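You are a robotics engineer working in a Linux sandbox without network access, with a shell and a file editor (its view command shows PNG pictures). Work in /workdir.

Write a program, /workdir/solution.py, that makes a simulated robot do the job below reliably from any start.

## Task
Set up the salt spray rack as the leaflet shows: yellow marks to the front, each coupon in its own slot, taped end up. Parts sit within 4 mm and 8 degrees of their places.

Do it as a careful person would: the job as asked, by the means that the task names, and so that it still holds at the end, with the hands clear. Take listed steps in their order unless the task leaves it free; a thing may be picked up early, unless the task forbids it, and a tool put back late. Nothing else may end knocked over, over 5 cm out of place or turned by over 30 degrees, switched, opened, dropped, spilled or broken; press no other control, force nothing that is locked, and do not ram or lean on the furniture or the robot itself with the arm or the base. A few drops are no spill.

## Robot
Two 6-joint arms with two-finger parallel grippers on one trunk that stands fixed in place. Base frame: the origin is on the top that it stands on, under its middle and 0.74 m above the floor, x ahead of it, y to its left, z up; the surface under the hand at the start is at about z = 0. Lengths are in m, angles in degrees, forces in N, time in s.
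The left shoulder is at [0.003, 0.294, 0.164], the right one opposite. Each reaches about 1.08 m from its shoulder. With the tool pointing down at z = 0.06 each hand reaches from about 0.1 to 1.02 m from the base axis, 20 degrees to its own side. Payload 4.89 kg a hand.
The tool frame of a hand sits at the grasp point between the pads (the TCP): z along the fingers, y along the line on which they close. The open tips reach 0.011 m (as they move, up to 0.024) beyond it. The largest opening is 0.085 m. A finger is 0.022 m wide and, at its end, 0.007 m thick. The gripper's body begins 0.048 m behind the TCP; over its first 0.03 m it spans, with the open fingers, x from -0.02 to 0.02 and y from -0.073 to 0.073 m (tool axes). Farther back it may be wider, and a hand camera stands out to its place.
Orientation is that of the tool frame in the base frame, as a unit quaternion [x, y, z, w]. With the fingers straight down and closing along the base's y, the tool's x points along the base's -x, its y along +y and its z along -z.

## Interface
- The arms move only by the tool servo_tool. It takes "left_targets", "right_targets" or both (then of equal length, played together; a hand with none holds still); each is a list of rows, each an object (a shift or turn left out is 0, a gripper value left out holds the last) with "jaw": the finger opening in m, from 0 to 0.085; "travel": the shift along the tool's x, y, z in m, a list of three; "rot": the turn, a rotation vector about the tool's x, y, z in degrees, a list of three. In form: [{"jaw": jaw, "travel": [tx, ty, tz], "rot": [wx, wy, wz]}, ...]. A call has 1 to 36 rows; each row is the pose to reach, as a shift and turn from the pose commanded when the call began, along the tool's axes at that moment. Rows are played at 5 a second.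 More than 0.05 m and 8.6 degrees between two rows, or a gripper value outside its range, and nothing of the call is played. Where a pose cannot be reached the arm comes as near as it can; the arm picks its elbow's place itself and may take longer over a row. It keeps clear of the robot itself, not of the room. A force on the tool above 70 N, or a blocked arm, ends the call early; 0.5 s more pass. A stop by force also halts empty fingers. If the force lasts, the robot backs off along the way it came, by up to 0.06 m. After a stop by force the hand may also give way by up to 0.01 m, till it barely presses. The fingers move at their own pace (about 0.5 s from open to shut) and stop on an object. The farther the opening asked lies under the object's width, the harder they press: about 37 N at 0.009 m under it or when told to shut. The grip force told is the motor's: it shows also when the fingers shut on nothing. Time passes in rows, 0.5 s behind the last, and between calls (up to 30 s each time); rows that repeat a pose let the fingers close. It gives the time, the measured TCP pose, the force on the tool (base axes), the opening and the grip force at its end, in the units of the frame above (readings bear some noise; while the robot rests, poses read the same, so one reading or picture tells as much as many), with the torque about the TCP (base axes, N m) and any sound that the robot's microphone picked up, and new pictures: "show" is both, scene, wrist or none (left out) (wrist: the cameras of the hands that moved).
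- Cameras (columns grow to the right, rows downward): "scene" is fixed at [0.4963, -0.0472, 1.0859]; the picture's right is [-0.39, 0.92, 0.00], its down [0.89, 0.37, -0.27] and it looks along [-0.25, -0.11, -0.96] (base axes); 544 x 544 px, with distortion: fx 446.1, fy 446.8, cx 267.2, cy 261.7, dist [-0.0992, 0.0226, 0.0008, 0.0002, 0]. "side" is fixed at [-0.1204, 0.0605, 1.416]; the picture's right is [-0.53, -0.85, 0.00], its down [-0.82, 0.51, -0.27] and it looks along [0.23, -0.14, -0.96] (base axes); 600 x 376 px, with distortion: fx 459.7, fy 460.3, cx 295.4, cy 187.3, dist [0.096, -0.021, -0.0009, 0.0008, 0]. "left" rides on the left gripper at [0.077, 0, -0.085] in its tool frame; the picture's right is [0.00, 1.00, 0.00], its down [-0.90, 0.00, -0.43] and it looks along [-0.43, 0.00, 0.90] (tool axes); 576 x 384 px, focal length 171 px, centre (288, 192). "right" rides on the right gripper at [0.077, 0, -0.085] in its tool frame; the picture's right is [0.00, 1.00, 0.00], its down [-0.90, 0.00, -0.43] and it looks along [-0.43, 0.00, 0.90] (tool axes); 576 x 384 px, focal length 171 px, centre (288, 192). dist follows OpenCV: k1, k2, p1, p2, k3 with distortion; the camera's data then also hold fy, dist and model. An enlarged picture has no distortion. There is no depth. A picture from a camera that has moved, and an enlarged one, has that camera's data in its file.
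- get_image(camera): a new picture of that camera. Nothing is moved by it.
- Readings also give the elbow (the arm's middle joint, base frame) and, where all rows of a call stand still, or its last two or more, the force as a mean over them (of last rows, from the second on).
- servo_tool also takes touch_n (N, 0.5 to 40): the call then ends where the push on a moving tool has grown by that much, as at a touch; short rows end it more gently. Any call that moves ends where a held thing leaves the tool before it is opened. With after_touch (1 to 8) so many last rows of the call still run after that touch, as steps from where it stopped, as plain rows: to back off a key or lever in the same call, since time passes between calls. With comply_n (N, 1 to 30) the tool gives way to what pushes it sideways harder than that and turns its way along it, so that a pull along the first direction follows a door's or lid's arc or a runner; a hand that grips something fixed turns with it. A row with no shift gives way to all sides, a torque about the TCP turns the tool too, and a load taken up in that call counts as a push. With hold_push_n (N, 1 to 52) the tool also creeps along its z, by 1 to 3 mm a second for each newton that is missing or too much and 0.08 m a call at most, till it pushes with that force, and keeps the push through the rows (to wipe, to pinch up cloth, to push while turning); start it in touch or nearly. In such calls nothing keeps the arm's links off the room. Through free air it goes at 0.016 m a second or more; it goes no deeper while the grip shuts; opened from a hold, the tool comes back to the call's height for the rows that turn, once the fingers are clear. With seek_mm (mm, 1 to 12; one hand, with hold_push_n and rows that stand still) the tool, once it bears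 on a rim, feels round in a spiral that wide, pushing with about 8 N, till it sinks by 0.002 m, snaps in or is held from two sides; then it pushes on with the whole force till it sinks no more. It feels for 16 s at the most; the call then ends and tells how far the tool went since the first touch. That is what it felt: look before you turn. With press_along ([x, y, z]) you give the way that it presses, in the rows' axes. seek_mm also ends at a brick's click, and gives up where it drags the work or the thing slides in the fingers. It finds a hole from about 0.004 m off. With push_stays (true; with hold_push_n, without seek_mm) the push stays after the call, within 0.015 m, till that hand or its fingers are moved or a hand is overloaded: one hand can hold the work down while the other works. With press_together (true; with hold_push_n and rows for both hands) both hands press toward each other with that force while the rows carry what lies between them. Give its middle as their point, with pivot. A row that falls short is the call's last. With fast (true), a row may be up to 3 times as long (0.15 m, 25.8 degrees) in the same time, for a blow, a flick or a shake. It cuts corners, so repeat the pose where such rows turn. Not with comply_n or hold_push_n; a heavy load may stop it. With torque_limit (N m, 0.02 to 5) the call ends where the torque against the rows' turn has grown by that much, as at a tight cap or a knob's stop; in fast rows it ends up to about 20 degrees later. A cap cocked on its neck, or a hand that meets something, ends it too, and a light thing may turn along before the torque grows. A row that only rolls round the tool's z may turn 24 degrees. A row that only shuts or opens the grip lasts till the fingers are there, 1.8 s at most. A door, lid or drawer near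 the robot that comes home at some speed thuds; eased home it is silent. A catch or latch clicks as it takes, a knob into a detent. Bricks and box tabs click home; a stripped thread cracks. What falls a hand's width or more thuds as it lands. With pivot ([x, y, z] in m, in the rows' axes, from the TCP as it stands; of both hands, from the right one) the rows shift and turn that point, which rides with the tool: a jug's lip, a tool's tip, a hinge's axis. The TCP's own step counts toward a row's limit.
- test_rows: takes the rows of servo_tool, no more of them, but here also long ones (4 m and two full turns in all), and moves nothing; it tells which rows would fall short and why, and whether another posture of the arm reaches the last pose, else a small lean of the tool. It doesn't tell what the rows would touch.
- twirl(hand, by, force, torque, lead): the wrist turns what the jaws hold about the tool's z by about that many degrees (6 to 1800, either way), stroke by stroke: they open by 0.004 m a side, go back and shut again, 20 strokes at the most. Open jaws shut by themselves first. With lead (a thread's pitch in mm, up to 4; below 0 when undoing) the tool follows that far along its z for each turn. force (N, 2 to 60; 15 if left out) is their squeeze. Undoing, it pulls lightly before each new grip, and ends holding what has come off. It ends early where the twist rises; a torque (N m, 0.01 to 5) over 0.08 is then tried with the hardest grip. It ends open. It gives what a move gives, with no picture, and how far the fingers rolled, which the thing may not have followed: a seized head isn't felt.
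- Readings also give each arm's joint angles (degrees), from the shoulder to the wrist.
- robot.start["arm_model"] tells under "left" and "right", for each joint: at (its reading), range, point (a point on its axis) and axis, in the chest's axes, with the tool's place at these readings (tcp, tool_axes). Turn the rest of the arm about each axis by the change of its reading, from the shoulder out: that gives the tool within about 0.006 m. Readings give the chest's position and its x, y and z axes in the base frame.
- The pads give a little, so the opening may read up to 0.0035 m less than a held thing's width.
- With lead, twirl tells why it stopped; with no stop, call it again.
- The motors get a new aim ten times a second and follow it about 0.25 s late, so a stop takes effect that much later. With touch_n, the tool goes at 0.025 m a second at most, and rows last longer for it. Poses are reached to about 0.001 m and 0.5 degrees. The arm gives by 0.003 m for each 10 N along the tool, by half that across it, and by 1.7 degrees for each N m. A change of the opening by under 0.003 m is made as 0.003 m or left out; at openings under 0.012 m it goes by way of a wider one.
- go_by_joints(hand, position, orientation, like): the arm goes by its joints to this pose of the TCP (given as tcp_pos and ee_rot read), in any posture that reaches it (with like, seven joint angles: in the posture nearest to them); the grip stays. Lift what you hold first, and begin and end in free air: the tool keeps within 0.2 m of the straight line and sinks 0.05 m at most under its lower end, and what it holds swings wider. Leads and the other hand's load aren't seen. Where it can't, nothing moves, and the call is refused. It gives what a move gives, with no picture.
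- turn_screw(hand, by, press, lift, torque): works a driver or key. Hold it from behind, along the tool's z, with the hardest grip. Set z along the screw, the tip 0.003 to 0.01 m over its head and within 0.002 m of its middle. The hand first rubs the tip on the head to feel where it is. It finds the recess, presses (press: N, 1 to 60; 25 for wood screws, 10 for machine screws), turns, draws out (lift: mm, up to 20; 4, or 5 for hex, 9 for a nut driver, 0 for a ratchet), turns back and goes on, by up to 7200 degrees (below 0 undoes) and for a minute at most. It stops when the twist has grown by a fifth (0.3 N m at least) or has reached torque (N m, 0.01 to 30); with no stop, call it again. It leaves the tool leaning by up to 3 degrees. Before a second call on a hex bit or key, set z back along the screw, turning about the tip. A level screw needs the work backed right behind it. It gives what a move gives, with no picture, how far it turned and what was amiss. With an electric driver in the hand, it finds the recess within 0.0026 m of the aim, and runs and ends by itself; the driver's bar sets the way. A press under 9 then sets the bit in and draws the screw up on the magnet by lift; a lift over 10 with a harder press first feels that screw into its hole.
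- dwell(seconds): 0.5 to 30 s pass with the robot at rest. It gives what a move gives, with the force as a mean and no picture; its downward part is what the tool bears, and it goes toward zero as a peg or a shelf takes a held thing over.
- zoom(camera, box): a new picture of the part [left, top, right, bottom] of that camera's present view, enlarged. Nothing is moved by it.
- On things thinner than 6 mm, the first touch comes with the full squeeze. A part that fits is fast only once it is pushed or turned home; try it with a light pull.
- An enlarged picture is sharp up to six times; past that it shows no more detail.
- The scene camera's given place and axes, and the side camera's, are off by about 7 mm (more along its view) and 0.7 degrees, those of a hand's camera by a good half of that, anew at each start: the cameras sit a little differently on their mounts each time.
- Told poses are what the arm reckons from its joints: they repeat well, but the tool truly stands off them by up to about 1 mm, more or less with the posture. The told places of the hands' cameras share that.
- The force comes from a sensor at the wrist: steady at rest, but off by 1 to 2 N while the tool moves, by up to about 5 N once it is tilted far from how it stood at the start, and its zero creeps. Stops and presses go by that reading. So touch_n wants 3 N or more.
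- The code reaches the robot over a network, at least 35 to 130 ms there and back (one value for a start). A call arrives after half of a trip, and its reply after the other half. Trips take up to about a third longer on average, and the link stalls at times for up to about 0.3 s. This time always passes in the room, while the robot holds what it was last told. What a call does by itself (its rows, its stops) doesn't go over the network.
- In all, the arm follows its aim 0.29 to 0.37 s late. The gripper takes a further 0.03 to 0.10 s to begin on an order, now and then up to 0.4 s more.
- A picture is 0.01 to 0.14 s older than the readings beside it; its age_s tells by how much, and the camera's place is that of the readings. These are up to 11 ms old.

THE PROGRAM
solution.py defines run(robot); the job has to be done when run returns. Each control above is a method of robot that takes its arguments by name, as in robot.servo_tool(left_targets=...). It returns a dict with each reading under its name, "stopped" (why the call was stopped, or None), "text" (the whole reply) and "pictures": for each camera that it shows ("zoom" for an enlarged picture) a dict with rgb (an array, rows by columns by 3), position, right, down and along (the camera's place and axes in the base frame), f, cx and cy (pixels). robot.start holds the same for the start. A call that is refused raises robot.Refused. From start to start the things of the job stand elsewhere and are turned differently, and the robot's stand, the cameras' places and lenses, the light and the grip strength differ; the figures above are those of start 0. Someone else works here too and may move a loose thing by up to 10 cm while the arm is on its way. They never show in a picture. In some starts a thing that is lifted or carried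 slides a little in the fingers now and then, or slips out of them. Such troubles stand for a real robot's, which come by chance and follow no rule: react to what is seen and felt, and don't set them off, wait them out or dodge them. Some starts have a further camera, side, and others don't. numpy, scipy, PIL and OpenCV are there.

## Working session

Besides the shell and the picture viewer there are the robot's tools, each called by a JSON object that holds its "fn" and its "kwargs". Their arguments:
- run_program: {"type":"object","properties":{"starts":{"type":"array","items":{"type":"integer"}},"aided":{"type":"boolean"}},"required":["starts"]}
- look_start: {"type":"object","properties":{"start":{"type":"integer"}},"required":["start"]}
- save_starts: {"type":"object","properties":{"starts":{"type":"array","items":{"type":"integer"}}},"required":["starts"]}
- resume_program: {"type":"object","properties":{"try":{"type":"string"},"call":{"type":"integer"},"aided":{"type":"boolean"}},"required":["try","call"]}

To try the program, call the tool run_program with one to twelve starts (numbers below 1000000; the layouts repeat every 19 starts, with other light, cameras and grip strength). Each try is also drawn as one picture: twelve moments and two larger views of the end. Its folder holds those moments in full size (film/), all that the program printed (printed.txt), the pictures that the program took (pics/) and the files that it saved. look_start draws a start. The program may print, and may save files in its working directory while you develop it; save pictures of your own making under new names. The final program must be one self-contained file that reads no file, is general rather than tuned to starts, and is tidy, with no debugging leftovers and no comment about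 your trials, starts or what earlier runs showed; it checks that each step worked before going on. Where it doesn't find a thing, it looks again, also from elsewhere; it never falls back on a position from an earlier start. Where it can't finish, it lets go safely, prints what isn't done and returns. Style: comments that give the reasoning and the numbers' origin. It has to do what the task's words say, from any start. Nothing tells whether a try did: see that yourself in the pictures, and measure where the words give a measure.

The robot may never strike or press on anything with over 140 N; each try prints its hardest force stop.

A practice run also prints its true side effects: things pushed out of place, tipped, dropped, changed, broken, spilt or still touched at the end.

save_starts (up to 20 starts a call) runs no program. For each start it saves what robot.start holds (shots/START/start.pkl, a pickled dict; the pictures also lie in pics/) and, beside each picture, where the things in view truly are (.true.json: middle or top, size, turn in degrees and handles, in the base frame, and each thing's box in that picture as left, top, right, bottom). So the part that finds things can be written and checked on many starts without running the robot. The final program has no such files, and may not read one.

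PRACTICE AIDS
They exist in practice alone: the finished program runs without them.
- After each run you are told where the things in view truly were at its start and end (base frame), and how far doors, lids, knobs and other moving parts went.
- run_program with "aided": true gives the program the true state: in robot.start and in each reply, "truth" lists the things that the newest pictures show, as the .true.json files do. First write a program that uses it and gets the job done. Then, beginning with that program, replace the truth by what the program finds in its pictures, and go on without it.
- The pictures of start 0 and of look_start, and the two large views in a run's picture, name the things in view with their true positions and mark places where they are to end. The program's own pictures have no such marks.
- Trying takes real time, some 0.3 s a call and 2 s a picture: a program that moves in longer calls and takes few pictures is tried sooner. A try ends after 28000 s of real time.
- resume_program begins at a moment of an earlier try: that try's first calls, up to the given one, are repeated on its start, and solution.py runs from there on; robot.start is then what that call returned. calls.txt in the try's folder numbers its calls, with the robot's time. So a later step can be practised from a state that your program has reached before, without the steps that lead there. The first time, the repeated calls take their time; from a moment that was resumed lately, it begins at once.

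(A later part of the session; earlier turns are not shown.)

{"fn": "run_program", "kwargs": {"starts": [0,1,4,5,6,7,10,11,13,15,18,22], "aided": true}}

```text
start 0: the program ran to its end; ended at 532 s after 410 calls; force stops 0; side effects: none; picture: runs/006_start0/film.png
truly, at the start (base frame, m): salt rack base middle [0.234, -0.136, 0.017], turned -88.0 degrees; brass test coupon middle [0.189, 0.184, 0.042], turned -54.0 degrees; black test coupon middle [0.086, 0.21, 0.042], turned -54.0 degrees; red test coupon middle [0.237, 0.118, 0.042], turned -54.0 degrees; green test coupon middle [0.182, 0.078, 0.042], turned -54.0 degrees; nickel test coupon middle [0.141, 0.25, 0.042], turned -54.0 degrees; purple test coupon middle [0.134, 0.144, 0.042], turned -54.0 degrees; slotted comb middle [0.26, -0.638, 0.013], turned -72.0 degrees; fog collector middle [0.502, -0.52, 0.038], turned -63.0 degrees; fog funnel middle [0.383, -0.165, 0.036], turned 0.0 degrees; slotted comb middle [0.001, -0.135, 0.013], turned -27.0 degrees; fog collector middle [0.24, -0.415, 0.038], turned 141.0 degrees; fog funnel middle [0.114, -0.297, 0.036], turned -5.0 degrees; leaflet middle [0.567, -0.088, 0.133], turned -90.0 degrees; funnel rest middle [0.36, -0.41, 0.017], turned -90.0 degrees
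truly, at the end (base frame, m): salt rack base middle [0.234, -0.136, 0.017], turned -88.0 degrees; brass test coupon middle [0.213, -0.092, 0.058], turned -88.0 degrees; black test coupon middle [0.243, -0.092, 0.058], turned -88.0 degrees; red test coupon middle [0.273, -0.091, 0.058], turned -88.0 degrees; green test coupon middle [0.216, -0.181, 0.058], turned -88.0 degrees; nickel test coupon middle [0.246, -0.179, 0.058], turned -88.0 degrees; purple test coupon middle [0.276, -0.179, 0.058], turned -88.0 degrees; slotted comb middle [0.235, -0.18, 0.031], turned -88.0 degrees; fog collector middle [0.229, -0.012, 0.056], turned 16.0 degrees; fog funnel middle [0.238, -0.261, 0.103], turned -17.0 degrees; slotted comb middle [0.233, -0.092, 0.031], turned -88.0 degrees; fog collector middle [0.239, -0.261, 0.056], turned 152.0 degrees; fog funnel middle [0.23, -0.012, 0.103], turned -87.0 degrees; coupon stand middle [0.161, 0.164, 0.01], turned -54.0 degrees; leaflet middle [0.567, -0.088, 0.133], turned -90.0 degrees; funnel rest middle [0.36, -0.41, 0.017], turned -90.0 degrees
0307 35.9 [ 0.4 -1.8 -0.5]
390.3    pre in hand [ 1.1 -0.6  0.6] tilt 1 1 yaw 152.0 -43 jaw 0.0307 36.1 [-0.4 -1.1 -0.1]
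397.8   insert None [-0.5  0.2  0. ] [1.7 1.1 4.9]
397.8    in in hand [ 0.8 -0.7 -0.5] tilt 0 0 yaw 152.0 -43 jaw 0.0307 36.2 [2.3 0.3 5. ]
401.3   placed [125.1  -0.4  56. ] 0 240.0
401.3 transfer collector right 1.87 tool z [ 0. -0. -1.] [ 0.  0. -1.]
401.3 park left [60.   0.  50.  50.  90.  21.1] 0.0
421.6   grip 0.032 36.8 [-0.2 -0.2  0.5]
421.6    grip in hand [ 0.5 -0.7 -0.3] tilt 0 0 yaw -63.0 -63 jaw 0.032 36.8 [-0.2 -0.2  0.5]
424.7    lift in hand [ 0.8 -0.1  0.1] tilt 0 0 yaw -63.0 -63 jaw 0.032 36.8 [-0.2 -0.4 -0.6]
429.3    over in hand [ 0.2 -0.2  0.6] tilt 1 0 yaw 16.0 17 jaw 0.032 36.6 [ 0.  -0.1  0. ]
434.2    pre in hand [ 0.2 -0.7 -0.1] tilt 0 0 yaw 16.0 17 jaw 0.032 36.6 [-0.1 -0.3  0.2]
441.8   insert None [ 0.   0.1 -0.3] [-0.7 -0.9  6.3]
441.8    in in hand [-0.3 -0.9 -0.2] tilt 1 0 yaw 16.0 17 jaw 0.032 36.4 [-0.9 -0.9  6.1]
445.4   placed [-124.1   -0.7   56. ] 0 104.0
445.4 transfer funnel left 1.31 tool z [ 0. -0. -1.] [ 0. -0. -1.]
445.4 park right [ 90. -20.  95.  75.  90.  33.] 0.0
470.2   grip 0.0552 37.2 [ 0.2 -1.6  0.4]
470.2    grip in hand [-0.2 -0.1  0.5] tilt 0 0 yaw 0.0 -30 jaw 0.0552 37.2 [ 0.2 -1.6  0.4]
473.4    lift in hand [-0.1  0.1  0.5] tilt 0 0 yaw -5.0 -30 jaw 0.0544 35.1 [ 0.4 -0.9 -0.5]
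475.9    over in hand [-0.   0.1 -3.9] tilt 0 0 yaw -17.0 -43 jaw 0.0544 34.4 [ 0.2 -0.8  0.2]
475.9 SLID
477.4    pre in hand [ 0.2 -0.   0. ] tilt 0 0 yaw -17.0 -43 jaw 0.0544 34.9 [ 0.1 -1.1  0.2]
485.9   insert None [-0.4 -0.2 -1. ] [-0.1  0.6  5.8]
485.9    in in hand [-0.2 -0.9 -0. ] tilt 0 0 yaw -17.0 -43 jaw 0.0544 34.5 [-0.1 -0.1  5.7]
489.5   placed [125.1  -0.4 103. ] 0 71.0
489.5 transfer funnel left 2.39 tool z [-0.29 -0.41 -0.87] [-0.44  0.23 -0.87]
508.9   grip 0.0557 37.2 [ 0.  -1.   0.5]
508.9    grip in hand [0.7 0.9 0.5] tilt 1 0 yaw -5.0 -125 jaw 0.0557 37.2 [ 0.  -1.   0.5]
512.1    lift in hand [-0.1  0.6  0.4] tilt 1 0 yaw -4.0 -125 jaw 0.0557 36.9 [-0.2 -1.1 -1.7]
516.0    over in hand [1.  0.3 0.8] tilt 1 0 yaw -87.0 152 jaw 0.0557 36.0 [-0.1 -1.7  1.3]
520.3    pre in hand [1.3 1.1 0.5] tilt 1 0 yaw -88.0 152 jaw 0.0557 36.6 [ 0.2 -1.5  1.6]
528.9   insert stopped in row 17 (left hand): the force on the tool changed [-1.2  0.3 -1.5] [0.1 0.1 1.5]
528.9    in in hand [1.4 0.2 0.3] tilt 1 0 yaw -88.0 152 jaw 0.0557 37.0 [-0.5 -1.4  2.6]
532.0   placed [-124.1    0.3  103. ] 0 1.0

start 1: the program ran to its end; ended at 550 s after 430 calls; force stops 0; side effects: none; picture: runs/006_start1/film.png
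truly, at the start (base frame, m): salt rack base middle [0.21, 0.181, 0.017], turned 165.0 degrees; brass test coupon middle [0.36, 0.491, 0.042], turned -92.0 degrees; black test coupon middle [0.295, 0.576, 0.042], turned -92.0 degrees; red test coupon middle [0.356, 0.409, 0.042], turned -92.0 degrees; green test coupon middle [0.288, 0.412, 0.042], turned -92.0 degrees; nickel test coupon middle [0.363, 0.573, 0.042], turned -92.0 degrees; purple test coupon middle [0.292, 0.494, 0.042], turned -92.0 degrees; slotted comb middle [0.448, -0.018, 0.013], turned -99.0 degrees; fog collector middle [0.594, -0.08, 0.038], turned 175.0 degrees; fog funnel middle [0.287, 0.005, 0.036], turned 89.0 degrees; slotted comb middle [0.164, -0.036, 0.013], turned 50.0 degrees; fog collector middle [0.127, -0.172, 0.038], turned 166.0 degrees; fog funnel middle [0.195, -0.283, 0.036], turned 76.0 degrees; coupon stand middle [0.326, 0.492, 0.01], turned -92.0 degrees; funnel rest middle [0.41, -0.16, 0.017], turned -90.0 degrees; leaflet middle [0.566, 0.255, 0.133], turned -95.0 degrees
truly, at the end (base frame, m): salt rack base middle [0.21, 0.181, 0.017], turned 165.0 degrees; brass test coupon middle [0.258, 0.189, 0.058], turned 165.0 degrees; black test coupon middle [0.249, 0.16, 0.058], turned 165.0 degrees; red test coupon middle [0.242, 0.131, 0.058], turned 165.0 degrees; green test coupon middle [0.173, 0.211, 0.058], turned -15.0 degrees; nickel test coupon middle [0.165, 0.182, 0.058], turned 165.0 degrees; purple test coupon middle [0.157, 0.153, 0.058], turned 165.0 degrees; slotted comb middle [0.252, 0.17, 0.031], turned 165.0 degrees; fog collector middle [0.331, 0.149, 0.056], turned -150.0 degrees; fog funnel middle [0.332, 0.149, 0.103], turned 90.0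 degrees; slotted comb middle [0.168, 0.192, 0.031], turned 165.0 degrees; fog collector middle [0.089, 0.213, 0.056], turned -165.0 degrees; fog funnel middle [0.09, 0.213, 0.103], turned 105.0 degrees; coupon stand middle [0.326, 0.492, 0.01], turned -92.0 degrees
.1 -0.7 -0. ] tilt 0 0 yaw -150.0 60 jaw 0.032 23.7 [0.6 0.1 0. ]
419.9   insert stopped in row 12 (right hand): the force on the tool change [-0.7  0.5 -0.3] [0.1 1.1 0.6]
419.9    in in hand [ 0.5 -0.7 -0.2] tilt 1 1 yaw -150.0 60 jaw 0.032 23.6 [0.8 0.9 1. ]
422.7   placed [-125.2   -0.4   56. ] 0 -315.0
422.7 transfer collector left 1.85 tool z [-0. -0. -1.] [-0. -0. -1.]
422.7 park right [30.   0.  50.  50.  90.  -8.1] 0.0
445.0   grip 0.032 24.1 [ 0.8 -0.2  1. ]
445.0    grip in hand [ 0.7  0.1 -0.8] tilt 0 0 yaw 166.0 -134 jaw 0.032 24.1 [ 0.8 -0.2  1. ]
448.1    lift in hand [ 1.   0.1 -0.7] tilt 0 0 yaw 166.0 -134 jaw 0.032 23.7 [ 0.   0.3 -0.6]
451.3    over in hand [ 0.6 -0.4 -1. ] tilt 0 0 yaw -165.0 -105 jaw 0.032 23.6 [ 0.1 -0.4 -0.2]
455.7    pre in hand [ 0.7 -0.3 -1.1] tilt 0 0 yaw -165.0 -105 jaw 0.032 24.1 [-0.3 -0.4 -0.3]
462.8   insert None [-0.9 -0.3  0.5] [-0.4 -1.6  3.1]
462.8    in in hand [ 1.3 -0.1 -1. ] tilt 1 0 yaw -165.0 -105 jaw 0.032 23.4 [-0.2 -2.   2.9]
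465.7   placed [125.2   0.4  56. ] 0 -330.0
465.7 transfer funnel right 1.41 tool z [ 0.  0. -1.] [ 0.  0. -1.]
485.0   grip 0.0551 23.5 [0.5 0.2 1.9]
485.0    grip in hand [-0.  -0.6  0.6] tilt 0 0 yaw 89.0 59 jaw 0.0551 23.5 [0.5 0.2 1.9]
487.9    lift in hand [ 0.2 -0.6  1. ] tilt 1 0 yaw 89.0 59 jaw 0.0551 23.4 [ 0.7  0.5 -0.3]
489.9    over in hand [-0.2 -0.8  0.7] tilt 0 0 yaw 90.0 60 jaw 0.0551 23.7 [0.5 0.1 0.3]
493.9    pre in hand [ 0.2 -0.9  0.4] tilt 0 0 yaw 90.0 60 jaw 0.0551 23.6 [0.7 0.5 0.7]
502.0   insert None [-0.5 -0.4 -1.5] [-0.7  0.4  6.6]
502.0    in in hand [-0.3 -0.7  0.5] tilt 0 0 yaw 90.0 60 jaw 0.0551 23.8 [-0.4  1.1  7.2]
505.3   placed [-126.1   -0.7  103. ] 0 -75.0
505.3 transfer funnel left 2.07 tool z [-0. -0. -1.] [-0. -0. -1.]
505.3 park right [15.   0.  50.  50.  90.  -7.8] 0.01434544498462927
528.0   grip 0.0551 23.1 [-0.4  0.2  1.8]
528.0    grip in hand [0.8 0.1 0.3] tilt 0 0 yaw 76.0 -134 jaw 0.0551 23.1 [-0.4  0.2  1.8]
530.9    lift in hand [ 1.4 -0.   0.3] tilt 0 0 yaw 76.0 -134 jaw 0.0551 23.7 [-0.3 -0.2 -0.6]
534.9    over in hand [0.6 0.6 0.1] tilt 0 0 yaw 105.0 -105 jaw 0.0551 23.4 [ 0.3  0.  -0.4]
538.9    pre in hand [ 0.7  0.3 -0.3] tilt 0 0 yaw 105.0 -105 jaw 0.0551 23.6 [ 0.3 -0.3  0. ]
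547.3   insert stopped in row 17 (left hand): the force on the tool changed [-0.3  0.4 -1.3] [0.1 0.4 0.7]
547.3    in in hand [0.2 0.4 0.3] tilt 0 0 yaw 105.0 -105 jaw 0.0551 24.1 [ 0.2 -0.2  0.5]
550.2   placed [124.2   0.1 103. ] 0 -60.0

start 4: the program ran to its end; ended at 527 s after 435 calls; force stops 0; side effects: none; picture: runs/006_start4/film.png
truly, at the start (base frame, m): salt rack base middle [0.285, 0.154, 0.017], turned -89.0 degrees; brass test coupon middle [0.363, 0.48, 0.042], turned -112.0 degrees; black test coupon middle [0.331, 0.581, 0.042], turned -112.0 degrees; red test coupon middle [0.332, 0.404, 0.042], turned -112.0 degrees; green test coupon middle [0.269, 0.429, 0.042], turned -112.0 degrees; nickel test coupon middle [0.394, 0.556, 0.042], turned -112.0 degrees; purple test coupon middle [0.3, 0.505, 0.042], turned -112.0 degrees; slotted comb middle [0.461, -0.336, 0.013], turned -108.0 degrees; fog collector middle [0.301, -0.043, 0.038], turned 164.0 degrees; fog funnel middle [0.033, -0.165, 0.036], turned 105.0 degrees; slotted comb middle [0.17, -0.124, 0.013], turned -147.0 degrees; fog collector middle [0.138, 0.093, 0.038], turned 13.0 degrees; fog funnel middle [0.449, -0.012, 0.036], turned 121.0 degrees; leaflet middle [0.618, 0.111, 0.133], turned -92.0 degrees; funnel rest middle [0.41, -0.16, 0.017], turned -90.0 degrees; coupon stand middle [0.331, 0.492, 0.01], turned -112.0 degrees
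truly, at the end (base frame, m): salt rack base middle [0.285, 0.154, 0.017], turned -89.0 degrees; brass test coupon middle [0.264, 0.198, 0.058], turned -89.0 degrees; black test coupon middle [0.294, 0.197, 0.058], turned 91.0 degrees; red test coupon middle [0.324, 0.199, 0.058], turned -89.0 degrees; green test coupon middle [0.266, 0.11, 0.058], turned -90.0 degrees; nickel test coupon middle [0.296, 0.111, 0.058], turned 90.0 degrees; purple test coupon middle [0.326, 0.111, 0.058], turned 90.0 degrees; slotted comb middle [0.284, 0.198, 0.031], turned -89.0 degrees; fog collector middle [0.287, 0.029, 0.056], turned 166.0 degrees; fog funnel middle [0.283, 0.279, 0.105], turned 165.0 degrees; slotted comb middle [0.286, 0.11, 0.031], turned -90.0 degrees; fog collector middle [0.283, 0.28, 0.056], turned 1.0 degrees; fog funnel middle [0.287, 0.029, 0.103], turned 137.0 degrees; coupon stand middle [0.331, 0.492, 0.01], turned -112.0 degrees; leaflet middle [0.618, 0.111, 0.133], turned -92.0 degrees
[-0.3 -0.1 -0. ] tilt 0 0 yaw 166.0 1 jaw 0.0308 22.4 [ 0.3 -1.  -0.4]
406.0   placed [125.   -0.2  56. ] 0 255.0
406.0 transfer collector right 1.38 tool z [ 0.  0. -1.] [ 0.  0. -1.]
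406.0 park left [15.   0.  50.  50.  90.  14.3] 0.0
424.2   grip 0.032 22.8 [ 0.1 -0.7  0.3]
424.2    grip in hand [ 0.3  0.1 -0.2] tilt 0 0 yaw 13.0 13 jaw 0.032 22.8 [ 0.1 -0.7  0.3]
427.1    lift in hand [-0.1  0.4  0.3] tilt 0 0 yaw 14.0 13 jaw 0.032 22.6 [ 0.7 -0.3 -0.3]
429.4    over in hand [ 0.3 -0.1  0.4] tilt 0 0 yaw 2.0 1 jaw 0.032 22.5 [-0.3 -0.5 -0.7]
433.9    pre in hand [-0.   0.1  0.8] tilt 0 0 yaw 1.0 1 jaw 0.032 23.0 [ 0.1 -0.1 -0.3]
440.9   insert None [-0.2  0.1 -0.3] [-0.2 -1.5  4.9]
440.9    in in hand [-0.   0.8 -0.2] tilt 0 0 yaw 1.0 1 jaw 0.032 23.3 [-0.5 -1.3  4.2]
444.2   placed [-126.     0.2   56. ] 0 90.0
444.2 transfer funnel right 1.31 tool z [ 0. -0. -1.] [ 0. -0. -1.]
459.4   grip 0.0552 22.8 [0.6 0.2 0.5]
459.4    grip in hand [0.1 0.  0.3] tilt 0 0 yaw 121.0 -29 jaw 0.0552 22.8 [0.6 0.2 0.5]
462.2    lift in hand [ 0.2 -0.3  0.2] tilt 0 0 yaw 121.0 -29 jaw 0.0552 21.8 [-0.2 -0.2 -0.9]
464.6    over in hand [ 0.1 -0.2  0.2] tilt 0 0 yaw 137.0 -14 jaw 0.0552 22.5 [-0.2 -0.2 -0.2]
468.5    pre in hand [-0.   0.5  0.7] tilt 0 0 yaw 137.0 -14 jaw 0.0552 22.7 [ 0.5 -0.5 -0.1]
476.7   insert stopped in row 17 (right hand): the force on the tool change [ 0.3  0.  -1.3] [-0.3 -0.7  1.9]
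476.7    in in hand [ 0.  -0.   0.3] tilt 0 0 yaw 137.0 -14 jaw 0.0552 22.9 [-0.4 -0.7  1.2]
479.5   placed [125.   -0.2 103. ] 0 226.0
479.5 transfer funnel left 2.33 tool z [-0.25 -0.07 -0.97] [-0.07  0.25 -0.97]
479.5 park right [60.   0.  50.  50.  90.  61.7] 0.0
489.2 MOVED funnel [ 0.033 -0.165  0.036] [ 0.122 -0.192  0.017] 86.0 68
489.2 transfer funnel left 1.78 tool z [ 0.  0. -1.] [ 0.  0. -1.]
505.4   grip 0.046 17.5 [-0.7  0.   1.2]
505.4    grip in hand [  1.7 -10.4 -12. ] tilt 69 1 yaw 97.0 11 jaw 0.046 17.5 [-0.7  0.   1.2]
505.4 SLID
508.6    lift in hand [-0.1 -1.  -0.3] tilt 68 0 yaw 98.0 11 jaw 0.046 17.3 [-1.5 -0.3  0.7]
512.4    over in hand [-0.2 -0.5 -1.7] tilt 68 0 yaw 163.0 76 jaw 0.0456 17.6 [-0.5  0.8  0.5]
516.3    pre in hand [-0.2 -0.  -1. ] tilt 68 0 yaw 163.0 76 jaw 0.0456 17.7 [-0.2  0.4  0.2]
524.2   insert stopped in row 17 (left hand): the force on the tool changed [ 0. -1. -2.] [0.7 0.8 1.4]
524.2    in in hand [-0.3 -0.1 -0.9] tilt 66 0 yaw 165.0 76 jaw 0.0456 22.3 [-0.6  0.5  2.1]
527.1   placed [-125.     0.2  105. ] 67 254.0

start 5: the program ran to its end; ended at 523 s after 422 calls; force stops 0; side effects: none; picture: runs/006_start5/film.png
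truly, at the start (base frame, m): salt rack base middle [0.264, 0.008, 0.017], turned -90.0 degrees; brass test coupon middle [0.285, 0.329, 0.042], turned -106.0 degrees; black test coupon middle [0.242, 0.427, 0.042], turned -106.0 degrees; red test coupon middle [0.263, 0.25, 0.042], turned -106.0 degrees; green test coupon middle [0.197, 0.269, 0.042], turned -106.0 degrees; nickel test coupon middle [0.307, 0.408, 0.042], turned -106.0 degrees; purple test coupon middle [0.22, 0.348, 0.042], turned -106.0 degrees; slotted comb middle [0.135, -0.028, 0.013], turned -12.0 degrees; fog collector middle [0.414, -0.485, 0.038], turned -130.0 degrees; fog funnel middle [0.428, 0.084, 0.036], turned -141.0 degrees; slotted comb middle [0.298, -0.349, 0.013], turned -95.0 degrees; fog collector middle [0.208, -0.516, 0.038], turned 129.0 degrees; fog funnel middle [0.395, -0.057, 0.036], turned 33.0 degrees; leaflet middle [0.594, 0.074, 0.133], turned -89.0 degrees; funnel rest middle [0.41, -0.31, 0.017], turned -90.0 degrees
truly, at the end (base frame, m): salt rack base middle [0.264, 0.008, 0.017], turned -90.0 degrees; brass test coupon middle [0.245, 0.053, 0.058], turned -90.0 degrees; black test coupon middle [0.292, 0.052, 0.067], turned -90.0 degrees; red test coupon middle [0.305, 0.052, 0.058], turned -90.0 degrees; green test coupon middle [0.245, -0.036, 0.058], turned -90.0 degrees; nickel test coupon middle [0.275, -0.036, 0.058], turned -90.0 degrees; purple test coupon middle [0.305, -0.036, 0.058], turned -90.0 degrees; slotted comb middle [0.264, 0.052, 0.031], turned -90.0 degrees; fog collector middle [0.264, -0.117, 0.056], turned -61.0 degrees; fog funnel middle [0.265, 0.134, 0.103], turned -121.0 degrees; slotted comb middle [0.264, -0.036,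 0.031], turned -90.0 degrees; fog collector middle [0.265, 0.133, 0.056], turned 60.0 degrees; fog funnel middle [0.264, -0.117, 0.103], turned 20.0 degrees; funnel rest middle [0.41, -0.31, 0.017], turned -90.0 degrees; leaflet middle [0.594, 0.074, 0.133], turned -89.0 degrees
10 jaw 0.0319 28.3 [-0.1 -0.5 -1. ]
375.5 SLID
378.9    over in hand [-0.5 -0.5  0. ] tilt 1 0 yaw -61.0 180 jaw 0.0319 27.9 [-0.7 -0.8 -0.3]
383.4    pre in hand [ 0.1 -0.2  0.3] tilt 1 0 yaw -61.0 180 jaw 0.0319 27.9 [-0.4 -0.8 -0.1]
390.4   insert None [-0.2  0.4  0.1] [-1.  -0.9  6.2]
390.4    in in hand [ 0.2 -0.6 -0.6] tilt 0 0 yaw -60.0 -180 jaw 0.0319 28.0 [-1.8 -1.5  5.9]
393.8   placed [125.   0.  56.] 0 30.0
393.8 transfer collector right 2.72 tool z [-0.26 -0.04 -0.97] [-0.13  0.22 -0.97]
415.2   grip 0.0319 27.9 [-0.3 -1.1  0.8]
415.2    grip in hand [ 0.6 -0.2 -0.1] tilt 0 0 yaw 129.0 9 jaw 0.0319 27.9 [-0.3 -1.1  0.8]
418.1    lift in hand [0.7 0.1 0.2] tilt 0 0 yaw 128.0 9 jaw 0.0319 27.8 [-0.3 -1.6 -0.7]
423.2    over in hand [0.7 0.7 0. ] tilt 0 0 yaw 60.0 -60 jaw 0.0319 28.2 [-0.2 -0.6  0.1]
427.7    pre in hand [0.6 0.9 0.6] tilt 0 0 yaw 59.0 -60 jaw 0.0319 27.7 [-0.9  0.  -0.1]
434.9   insert None [-0.8 -0.  -0.1] [ 0.1 -0.3  4.3]
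434.9    in in hand [ 0.9 -0.  -0.4] tilt 0 0 yaw 60.0 -60 jaw 0.0319 28.3 [-1.3 -0.7  3.7]
437.9   placed [-125.    0.   56.] 0 150.0
437.9 transfer funnel right 1.22 tool z [ 0. -0. -1.] [ 0. -0. -1.]
455.9   grip 0.0547 27.9 [-0.8 -1.1  0.6]
455.9    grip in hand [-0.4  0.5  0.1] tilt 0 0 yaw -142.0 -66 jaw 0.0547 27.9 [-0.8 -1.1  0.6]
458.8    lift in hand [0.1 0.8 0.2] tilt 1 0 yaw -142.0 -66 jaw 0.0547 27.8 [-0.5 -1.  -0.9]
461.2    over in hand [-0.   0.8 -0.2] tilt 1 0 yaw -121.0 -45 jaw 0.0547 27.6 [ 0.  -0.7 -0.4]
465.3    pre in hand [-0.7  0.9  0.3] tilt 1 0 yaw -121.0 -45 jaw 0.0547 27.2 [-0.5 -0.8 -0.2]
473.6   insert None [ 0.8  0.3 -1.1] [-0.9 -0.1  6.1]
473.6    in in hand [-0.3  0.3  0.1] tilt 1 0 yaw -121.0 -45 jaw 0.0547 27.9 [-1.4 -1.1  6.4]
477.0   placed [-126.    1.  103.] 0 -31.0
477.0 transfer funnel left 1.32 tool z [ 0.  0. -1.] [ 0.  0. -1.]
477.0 park right [ 45.    0.   50.   50.   90.  101.3] 0.0
501.8   grip 0.0557 27.3 [-0.1 -0.3  2.4]
501.8    grip in hand [-0.1 -0.6  0.3] tilt 1 0 yaw 33.0 18 jaw 0.0557 27.3 [-0.1 -0.3  2.4]
504.7    lift in hand [-0.1 -0.2  0.2] tilt 1 0 yaw 38.0 18 jaw 0.0557 27.7 [ 0.8 -0.4  0.8]
506.8    over in hand [-0.1 -0.3 -0. ] tilt 0 0 yaw 20.0 0 jaw 0.0557 27.6 [ 0.8 -0.6  0.9]
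510.9    pre in hand [-0.1 -0.4 -0.2] tilt 0 0 yaw 20.0 0 jaw 0.0557 27.9 [-0.3 -0.3  0.7]
519.1   insert None [ 0.  -0.1 -1.1] [-0.2  0.7  7. ]
519.1    in in hand [0.2 0.  0.1] tilt 0 0 yaw 20.0 0 jaw 0.0557 27.9 [-0.2  0.6  8. ]
522.5   placed [125.   0. 103.] 0 110.0

start 6: the program ran to its end; ended at 449 s after 326 calls; force stops 0; side effects: none; picture: runs/006_start6/film.png
truly, at the start (base frame, m): salt rack base middle [0.229, 0.035, 0.017], turned -145.0 degrees; brass test coupon middle [0.332, 0.374, 0.042], turned -58.0 degrees; black test coupon middle [0.231, 0.407, 0.042], turned -58.0 degrees; red test coupon middle [0.376, 0.305, 0.042], turned -58.0 degrees; green test coupon middle [0.319, 0.268, 0.042], turned -58.0 degrees; nickel test coupon middle [0.289, 0.443, 0.042], turned -58.0 degrees; purple test coupon middle [0.275, 0.337, 0.042], turned -58.0 degrees; slotted comb middle [0.075, -0.211, 0.013], turned -40.0 degrees; fog collector middle [0.286, -0.457, 0.038], turned -88.0 degrees; fog funnel middle [0.202, -0.369, 0.036], turned 103.0 degrees; slotted comb middle [0.302, -0.335, 0.013], turned -164.0 degrees; fog collector middle [0.229, -0.227, 0.038], turned 139.0 degrees; fog funnel middle [0.602, -0.286, 0.036], turned 63.0 degrees; leaflet middle [0.591, 0.011, 0.133], turned -92.0 degrees; funnel rest middle [0.41, -0.26, 0.017], turned -90.0 degrees; coupon stand middle [0.304, 0.356, 0.01], turned -58.0 degrees
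truly, at the end (base frame, m): salt rack base middle [0.229, 0.035, 0.017], turned -145.0 degrees; brass test coupon middle [0.332, 0.374, 0.042], turned -58.0 degrees; black test coupon middle [0.231, 0.407, 0.042], turned -58.0 degrees; red test coupon middle [0.376, 0.305, 0.042], turned -58.0 degrees; green test coupon middle [0.182, 0.026, 0.058], turned -145.0 degrees; nickel test coupon middle [0.199, 0.001, 0.058], turned 35.0 degrees; purple test coupon middle [0.217, -0.023, 0.058], turned -145.0 degrees; slotted comb middle [0.193, 0.01, 0.031], turned -145.0 degrees; fog collector middle [0.332, 0.105, 0.056], turned 5.0 degrees; fog funnel middle [0.127, -0.037, 0.103], turned 6.0 degrees; slotted comb middle [0.303, -0.337, 0.013], turned -163.0 degrees; fog collector middle [0.127, -0.037, 0.056], turned 140.0 degrees; fog funnel middle [0.332, 0.106, 0.103], turned 110.0 degrees; funnel rest middle [0.41, -0.26, 0.017], turned -90.0 degrees
on the tool changed [-0.4 -0.3  0. ] [ 0.1 -0.1  0.8]
310.2    in in hand [-0.   0.5 -0.5] tilt 1 0 yaw 140.0 -70 jaw 0.032 32.3 [ 0.3 -0.7  0.4]
313.3   placed [124.9   0.5  56. ] 0 285.0
313.3 transfer collector right 2.13 tool z [-0. -0. -1.] [ 0. -0. -1.]
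313.3 park left [ 60. -20.  70.  50.  90.  -5.] 0.0
334.7   grip 0.0307 31.7 [ 0.4 -0.2  0.3]
334.7    grip in hand [-0.3  0.1 -0.4] tilt 1 0 yaw -88.0 -133 jaw 0.0307 31.7 [ 0.4 -0.2  0.3]
337.8    lift in hand [-0.1  0.1  0.3] tilt 0 0 yaw -88.0 -133 jaw 0.0307 31.6 [ 0.3  0.4 -1. ]
342.3    over in hand [-1.3 -0.1 -0.2] tilt 1 0 yaw 5.0 -40 jaw 0.0307 31.8 [ 0.4  0.3 -0.6]
347.0    pre in hand [-1.5  0.2  0.5] tilt 1 0 yaw 6.0 -40 jaw 0.0307 31.8 [ 0.6  0.4 -0.1]
354.2   insert stopped in row 11 (right hand): the force on the tool change [-0.5  0.  -0.1] [0.4 0.1 1. ]
354.2    in in hand [-1.2  0.6 -0.4] tilt 1 0 yaw 6.0 -40 jaw 0.0307 31.5 [0.  0.1 0.6]
357.3   placed [-124.5    1.7   56. ] 0 150.0
357.3 transfer funnel right 1.54 tool z [ 0. -0. -1.] [ 0.  0. -1.]
379.0   grip 0.0548 30.5 [0.5 0.4 1.2]
379.0    grip in hand [ 0.9 -0.2  0.2] tilt 1 0 yaw 62.0 -42 jaw 0.0548 30.5 [0.5 0.4 1.2]
382.0    lift in hand [ 0.1 -1.1  0.1] tilt 0 0 yaw 62.0 -42 jaw 0.0548 30.8 [ 0.3  0.2 -0.5]
386.3    over in hand [ 0.  -0.8  0.1] tilt 1 0 yaw 110.0 5 jaw 0.0548 31.1 [ 0.4  0.1 -0.6]
390.5    pre in hand [ 0.5 -0.6  0.6] tilt 1 1 yaw 110.0 5 jaw 0.0548 31.1 [ 0.   0.5 -0.3]
399.0   insert stopped in row 17 (right hand): the force on the tool change [-0.3  0.4 -1.2] [0.3 0.  1.5]
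399.0    in in hand [ 0.  -1.3  0.2] tilt 0 0 yaw 110.0 5 jaw 0.0548 30.5 [0.2 0.1 1.3]
402.1   placed [-125.1    0.9  103. ] 0 255.0
402.1 transfer funnel left 2.09 tool z [-0.14 -0.22 -0.97] [-0.2   0.17 -0.97]
402.1 park right [ 45.  -20.   70.   50.   90.   44.6] 0.0005551837114858155
426.6   grip 0.0551 31.8 [ 0.5 -0.7  1.2]
426.6    grip in hand [0.1 0.9 0.3] tilt 0 0 yaw 104.0 -122 jaw 0.0551 31.8 [ 0.5 -0.7  1.2]
429.7    lift in hand [0.4 0.5 0.7] tilt 1 0 yaw 104.0 -122 jaw 0.0551 32.2 [-0.2 -0.6 -0.5]
433.6    over in hand [ 0.  -0.1  0.1] tilt 1 0 yaw 6.0 140 jaw 0.0551 32.1 [ 0.3 -0.8 -0.5]
437.7    pre in hand [ 0.3 -0.1 -0. ] tilt 0 0 yaw 6.0 140 jaw 0.0551 31.7 [-0.1 -0.5 -0.6]
446.2   insert stopped in row 17 (left hand): the force on the tool changed [-0.1  0.1 -1.1] [0.3 0.7 1.3]
446.2    in in hand [ 0.2 -0.2 -0. ] tilt 1 0 yaw 6.0 140 jaw 0.0551 31.7 [ 0.  -0.1  1. ]
449.2   placed [124.9   0.5 103. ] 0 151.0

start 7: the program ran to its end; ended at 409 s after 301 calls; force stops 0; side effects: none; picture: runs/006_start7/film.png
truly, at the start (base frame, m): salt rack base middle [0.277, -0.037, 0.017], turned -179.0 degrees; brass test coupon middle [0.345, 0.202, 0.042], turned -52.0 degrees; black test coupon middle [0.241, 0.225, 0.042], turned -52.0 degrees; red test coupon middle [0.395, 0.137, 0.042], turned -52.0 degrees; green test coupon middle [0.341, 0.095, 0.042], turned -52.0 degrees; nickel test coupon middle [0.295, 0.267, 0.042], turned -52.0 degrees; purple test coupon middle [0.291, 0.16, 0.042], turned -52.0 degrees; slotted comb middle [0.299, -0.197, 0.013], turned -120.0 degrees; fog collector middle [0.288, -0.446, 0.038], turned 49.0 degrees; fog funnel middle [0.304, -0.549, 0.036], turned 22.0 degrees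; slotted comb middle [0.048, -0.169, 0.013], turned 177.0 degrees; fog collector middle [0.315, -0.32, 0.038], turned -87.0 degrees; fog funnel middle [0.22, -0.313, 0.036], turned 50.0 degrees; leaflet middle [0.597, -0.091, 0.133], turned -98.0 degrees; funnel rest middle [0.41, -0.36, 0.017], turned -90.0 degrees; coupon stand middle [0.318, 0.181, 0.01], turned -52.0 degrees
truly, at the end (base frame, m): salt rack base middle [0.277, -0.037, 0.017], turned -179.0 degrees; brass test coupon middle [0.321, -0.017, 0.058], turned 1.0 degrees; black test coupon middle [0.322, -0.047, 0.058], turned 1.0 degrees; red test coupon middle [0.322, -0.077, 0.058], turned 1.0 degrees; green test coupon middle [0.341, 0.095, 0.042], turned -52.0 degrees; nickel test coupon middle [0.295, 0.267, 0.042], turned -52.0 degrees; purple test coupon middle [0.291, 0.16, 0.042], turned -52.0 degrees; slotted comb middle [0.322, -0.036, 0.031], turned -179.0 degrees; fog collector middle [0.152, -0.039, 0.056], turned 151.0 degrees; fog funnel middle [0.304, -0.549, 0.036], turned 22.0 degrees; slotted comb middle [0.253, -0.016, 0.038], turned -176.0 degrees; fog collector middle [0.267, -0.308, 0.016], turned -117.0 degrees; fog funnel middle [0.213, -0.325, 0.017], turned 71.0 degrees; funnel rest middle [0.41, -0.36, 0.017], turned -90.0 degrees; leaflet middle [0.597, -0.091, 0.133], turned -98.0 degrees
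0.   90.  -26.4] 0.0
332.2   grip 0.0318 27.5 [-1.5  0.7  1. ]
332.2    grip in hand [ 0.1  0.2 -0.6] tilt 0 0 yaw 49.0 19 jaw 0.0318 27.5 [-1.5  0.7  1. ]
335.5    lift in hand [-0.1 -0.3  0.2] tilt 0 0 yaw 49.0 19 jaw 0.0318 27.8 [-1.   0.5 -0.6]
339.6    over in hand [ 0.8 -0.3 -0.3] tilt 0 0 yaw 151.0 121 jaw 0.0318 27.4 [-0.5  0.4 -0.2]
344.6    pre in hand [-0.5  0.2 -0.2] tilt 0 0 yaw 151.0 121 jaw 0.0318 27.6 [-0.4  0.5 -0.2]
351.8   insert None [-0.1 -0.2  0.1] [-0.9 -0.5  4.5]
351.8    in in hand [-0.   0.1 -0.6] tilt 0 0 yaw 151.0 121 jaw 0.0318 27.9 [-1.6  0.4  4.7]
355.3   placed [125.   -0.2  56. ] 0 330.0
355.3 transfer funnel left 1.56 tool z [-0. -0. -1.] [-0. -0. -1.]
355.3 park right [ 90.  -20.   95.   75.   90.  -64.7] 6.597972446176215e-10
376.1 descent stopped in row 7 (left hand): the force on the tool changed by as much as was asked; the commanded pose now lies on the row's line, as far along as the tool got [ 0.2089 -0.3108  0.0563] : [[1.0, 0.0, 0.0], [0.0, 1.0, 0.0], [0.0, 0.0, 1.0]]
stopped in row 7 (left hand): the force on the tool changed by as much as was asked; the commanded pose now lies on the row's line, as far along as the tool got
377.4 TROUBLE descent
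377.4 transfer funnel left 1.43 tool z [-0. -0. -1.] [-0. -0. -1.]
380.4 MOVED funnel [ 0.209 -0.311  0.017] [ 0.21  -0.319  0.017] 74.0 69
380.4 transfer funnel left 1.44 tool z [-0. -0. -1.] [-0. -0. -1.]
391.8 descent stopped in row 7 (left hand): the force on the tool changed by as much as was asked; the commanded pose now lies on the row's line, as far along as the tool got [ 0.21   -0.3185  0.058 ] : [[1.0, 0.0, 0.0], [0.0, 1.0, 0.0], [0.0, 0.0, 1.0]]
stopped in row 7 (left hand): the force on the tool changed by as much as was asked; the commanded pose now lies on the row's line, as far along as the tool got
393.2 TROUBLE descent
393.2 transfer funnel left 1.44 tool z [-0. -0. -1.] [-0. -0. -1.]
396.2 MOVED funnel [ 0.21  -0.319  0.017] [ 0.212 -0.322  0.017] 73.0 69
396.2 transfer funnel left 1.45 tool z [-0. -0. -1.] [-0. -0. -1.]
407.7 descent stopped in row 7 (left hand): the force on the tool changed by as much as was asked; the commanded pose now lies on the row's line, as far along as the tool got [ 0.2115 -0.322   0.0577] : [[1.0, 0.0, 0.0], [0.0, 1.0, 0.0], [0.0, 0.0, 1.0]]
stopped in row 7 (left hand): the force on the tool changed by as much as was asked; the commanded pose now lies on the row's line, as far along as the tool got
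409.1 TROUBLE descent

start 10: the program ran to its end; ended at 522 s after 393 calls; force stops 0; side effects: none; picture: runs/006_start10/film.png
truly, at the start (base frame, m): salt rack base middle [0.266, 0.042, 0.017], turned -92.0 degrees; brass test coupon middle [0.394, 0.381, 0.042], turned -121.0 degrees; black test coupon middle [0.378, 0.486, 0.042], turned -121.0 degrees; red test coupon middle [0.351, 0.311, 0.042], turned -121.0 degrees; green test coupon middle [0.293, 0.346, 0.042], turned -121.0 degrees; nickel test coupon middle [0.436, 0.451, 0.042], turned -121.0 degrees; purple test coupon middle [0.335, 0.416, 0.042], turned -121.0 degrees; slotted comb middle [0.232, -0.183, 0.013], turned -109.0 degrees; fog collector middle [0.479, -0.247, 0.038], turned -167.0 degrees; fog funnel middle [0.408, -0.056, 0.036], turned 119.0 degrees; slotted comb middle [0.187, -0.338, 0.013], turned -109.0 degrees; fog collector middle [0.297, -0.27, 0.038], turned -142.0 degrees; fog funnel middle [0.399, -0.16, 0.036], turned -65.0 degrees; leaflet middle [0.596, 0.032, 0.133], turned -81.0 degrees; funnel rest middle [0.411, -0.248, 0.017], turned -82.0 degrees; coupon stand middle [0.364, 0.399, 0.01], turned -121.0 degrees
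truly, at the end (base frame, m): salt rack base middle [0.266, 0.042, 0.017], turned -92.0 degrees; brass test coupon middle [0.249, 0.086, 0.058], turned -92.0 degrees; black test coupon middle [0.279, 0.085, 0.058], turned 88.0 degrees; red test coupon middle [0.309, 0.084, 0.058], turned -92.0 degrees; green test coupon middle [0.245, -0.001, 0.058], turned -92.0 degrees; nickel test coupon middle [0.416, 0.307, 0.004], turned 28.0 degrees; purple test coupon middle [0.305, -0.003, 0.058], turned 88.0 degrees; slotted comb middle [0.264, -0.002, 0.031], turned -92.0 degrees; fog collector middle [0.519, -0.184, 0.016], turned 23.0 degrees; fog funnel middle [0.27, 0.167, 0.103], turned 148.0 degrees; slotted comb middle [0.268, 0.086, 0.031], turned -92.0 degrees; fog collector middle [0.271, 0.167, 0.056], turned -92.0 degrees; fog funnel middle [0.399, -0.16, 0.036], turned -65.0 degrees; coupon stand middle [0.364, 0.399, 0.01], turned -121.0 degrees; leaflet middle [0.596, 0.032, 0.133], turned -81.0 degrees
   over in hand [ 0.3 -0.2 -0.4] tilt 20 20 yaw -91.0 -92 jaw 0.05 27.0 [ 0.  -1.2 -1. ]
383.0    pre in hand [ 0.9 -0.2  0.1] tilt 20 20 yaw -91.0 -92 jaw 0.05 27.0 [ 0.4 -0.9 -0.5]
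391.1   insert None [0.  0.  0.9] [-0.2 -0.2  3.3]
391.1    in in hand [ 0.5  0.1 -0.5] tilt 20 20 yaw -92.0 -92 jaw 0.05 27.2 [-0.6 -1.1  2.3]
394.2   placed [ 43.7 -19.5  58. ] 23 0.0
394.2 transfer collector right 1.4 tool z [ 0. -0. -1.] [ 0. -0. -1.]
414.4   grip 0.0308 26.4 [ 0.9  0.1 -0.2]
414.4    grip in hand [ 0.2  0.3 -0.5] tilt 0 0 yaw -167.0 -32 jaw 0.0308 26.4 [ 0.9  0.1 -0.2]
417.4 lift stopped in row 5 (right hand): the held thing left the tool; the commanded pose is now the measured one [ 0.4789 -0.2468  0.1771] : [[1.0, 0.0, 0.0], [0.0, 1.0, 0.0], [0.0, 0.0, 1.0]]
stopped in row 5 (right hand): the held thing left the tool; the commanded pose is now the measured one
417.4 DROPPED? lift
420.1 DROP {'name': 'fog collector', 'centre': [0.519, -0.184, 0.016], 'size': [0.032, 0.032, 0.075], 'yaw': 23.0, 'tilt': 90, 'foot_top_z': [-0.004, 0.036]} tool [ 0.479  -0.2468  0.1773]
436.1 transfer collector right 1.74 tool z [-0. -0. -1.] [ 0. -0. -1.]
454.6   grip 0.0308 26.8 [ 0.3 -0.3 -0.4]
454.6    grip in hand [-0.   0.6 -0. ] tilt 0 0 yaw -142.0 -97 jaw 0.0308 26.8 [ 0.3 -0.3 -0.4]
457.8    lift in hand [0.1 0.2 0.4] tilt 0 0 yaw -142.0 -97 jaw 0.0308 26.7 [ 0.5  0.4 -0.7]
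461.4    over in hand [0.1 0.2 3.5] tilt 0 0 yaw -92.0 -47 jaw 0.0308 27.1 [ 1.  -0.3 -0.4]
461.4 SLID
466.2    pre in hand [ 0.  -0.1 -0.4] tilt 0 0 yaw -92.0 -47 jaw 0.0308 26.7 [ 0.1 -0.5 -0.4]
473.9   insert None [0.2 0.3 0.3] [-1.7 -0.6  5.8]
473.9    in in hand [0.8 0.2 0.2] tilt 0 0 yaw -92.0 -47 jaw 0.0308 26.8 [-1.2 -0.6  5.5]
477.5   placed [-125.1    0.6   56. ] 0 0.0
477.5 transfer funnel right 1.38 tool z [ 0. -0. -1.] [ 0. -0. -1.]
477.5 park left [ 45.  -20.   70.   50.   90.   27.8] 0.0
498.4   grip 0.056 26.7 [ 0.4 -0.6  1.2]
498.4    grip in hand [-0.4  0.3  0.2] tilt 0 0 yaw 119.0 -76 jaw 0.056 26.7 [ 0.4 -0.6  1.2]
501.5    lift in hand [-0.5 -0.2 -0.3] tilt 1 0 yaw 119.0 -76 jaw 0.056 26.6 [-0.1  0.1 -0.8]
504.9    over in hand [-0.5 -0.  -0.6] tilt 1 0 yaw 148.0 -47 jaw 0.056 27.1 [ 0.4 -0.8 -0.1]
509.3    pre in hand [-0.1 -0.   0.5] tilt 1 0 yaw 148.0 -47 jaw 0.056 27.2 [ 0.1 -0.1 -0.6]
518.0   insert None [ 0.2  0.5 -1.1] [0.8 0.  7.2]
518.0    in in hand [-0.7 -0.1  0.1] tilt 1 0 yaw 148.0 -47 jaw 0.056 26.7 [ 0.7 -0.7  6.9]
521.6   placed [-125.1   -0.4  103. ] 0 240.0

start 11: the program ran to its end; ended at 515 s after 428 calls; force stops 0; side effects: none; picture: runs/006_start11/film.png
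truly, at the start (base frame, m): salt rack base middle [0.267, -0.067, 0.017], turned -91.0 degrees; brass test coupon middle [0.392, 0.273, 0.042], turned -75.0 degrees; black test coupon middle [0.304, 0.334, 0.042], turned -75.0 degrees; red test coupon middle [0.413, 0.194, 0.042], turned -75.0 degrees; green test coupon middle [0.348, 0.176, 0.042], turned -75.0 degrees; nickel test coupon middle [0.37, 0.352, 0.042], turned -75.0 degrees; purple test coupon middle [0.326, 0.255, 0.042], turned -75.0 degrees; slotted comb middle [0.067, -0.177, 0.013], turned 174.0 degrees; fog collector middle [0.425, -0.232, 0.038], turned 124.0 degrees; fog funnel middle [0.422, 0.016, 0.036], turned 100.0 degrees; slotted comb middle [0.329, -0.547, 0.013], turned 112.0 degrees; fog collector middle [0.208, -0.442, 0.038], turned 92.0 degrees; fog funnel middle [0.554, -0.33, 0.036], turned 170.0 degrees; leaflet middle [0.591, -0.01, 0.133], turned -93.0 degrees; funnel rest middle [0.41, -0.36, 0.017], turned -90.0 degrees; coupon stand middle [0.359, 0.264, 0.01], turned -75.0 degrees
truly, at the end (base frame, m): salt rack base middle [0.267, -0.067, 0.017], turned -91.0 degrees; brass test coupon middle [0.248, -0.023, 0.058], turned -91.0 degrees; black test coupon middle [0.278, -0.023, 0.058], turned -91.0 degrees; red test coupon middle [0.308, -0.024, 0.058], turned -91.0 degrees; green test coupon middle [0.247, -0.11, 0.058], turned -91.0 degrees; nickel test coupon middle [0.277, -0.111, 0.058], turned -91.0 degrees; purple test coupon middle [0.307, -0.111, 0.058], turned -91.0 degrees; slotted comb middle [0.267, -0.111, 0.031], turned -91.0 degrees; fog collector middle [0.266, -0.192, 0.056], turned 133.0 degrees; fog funnel middle [0.269, 0.057, 0.103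], turned 90.0 degrees; slotted comb middle [0.268, -0.023, 0.031], turned -91.0 degrees; fog collector middle [0.269, 0.058, 0.056], turned 50.0 degrees; fog funnel middle [0.266, -0.192, 0.103], turned -167.0 degrees; funnel rest middle [0.41, -0.36, 0.017], turned -90.0 degrees; coupon stand middle [0.358, 0.264, 0.01], turned -75.0 degrees; leaflet middle [0.591, -0.01, 0.133], turned -93.0 degrees
 yaw 133.0 -16 jaw 0.0319 22.8 [ 0.7  0.  -0.3]
384.2    pre in hand [ 0.7  0.  -0.5] tilt 0 0 yaw 133.0 -16 jaw 0.0319 22.4 [0.5 0.1 0.1]
391.0   insert None [-0.9  0.2  0.2] [-0.3 -0.8  3.2]
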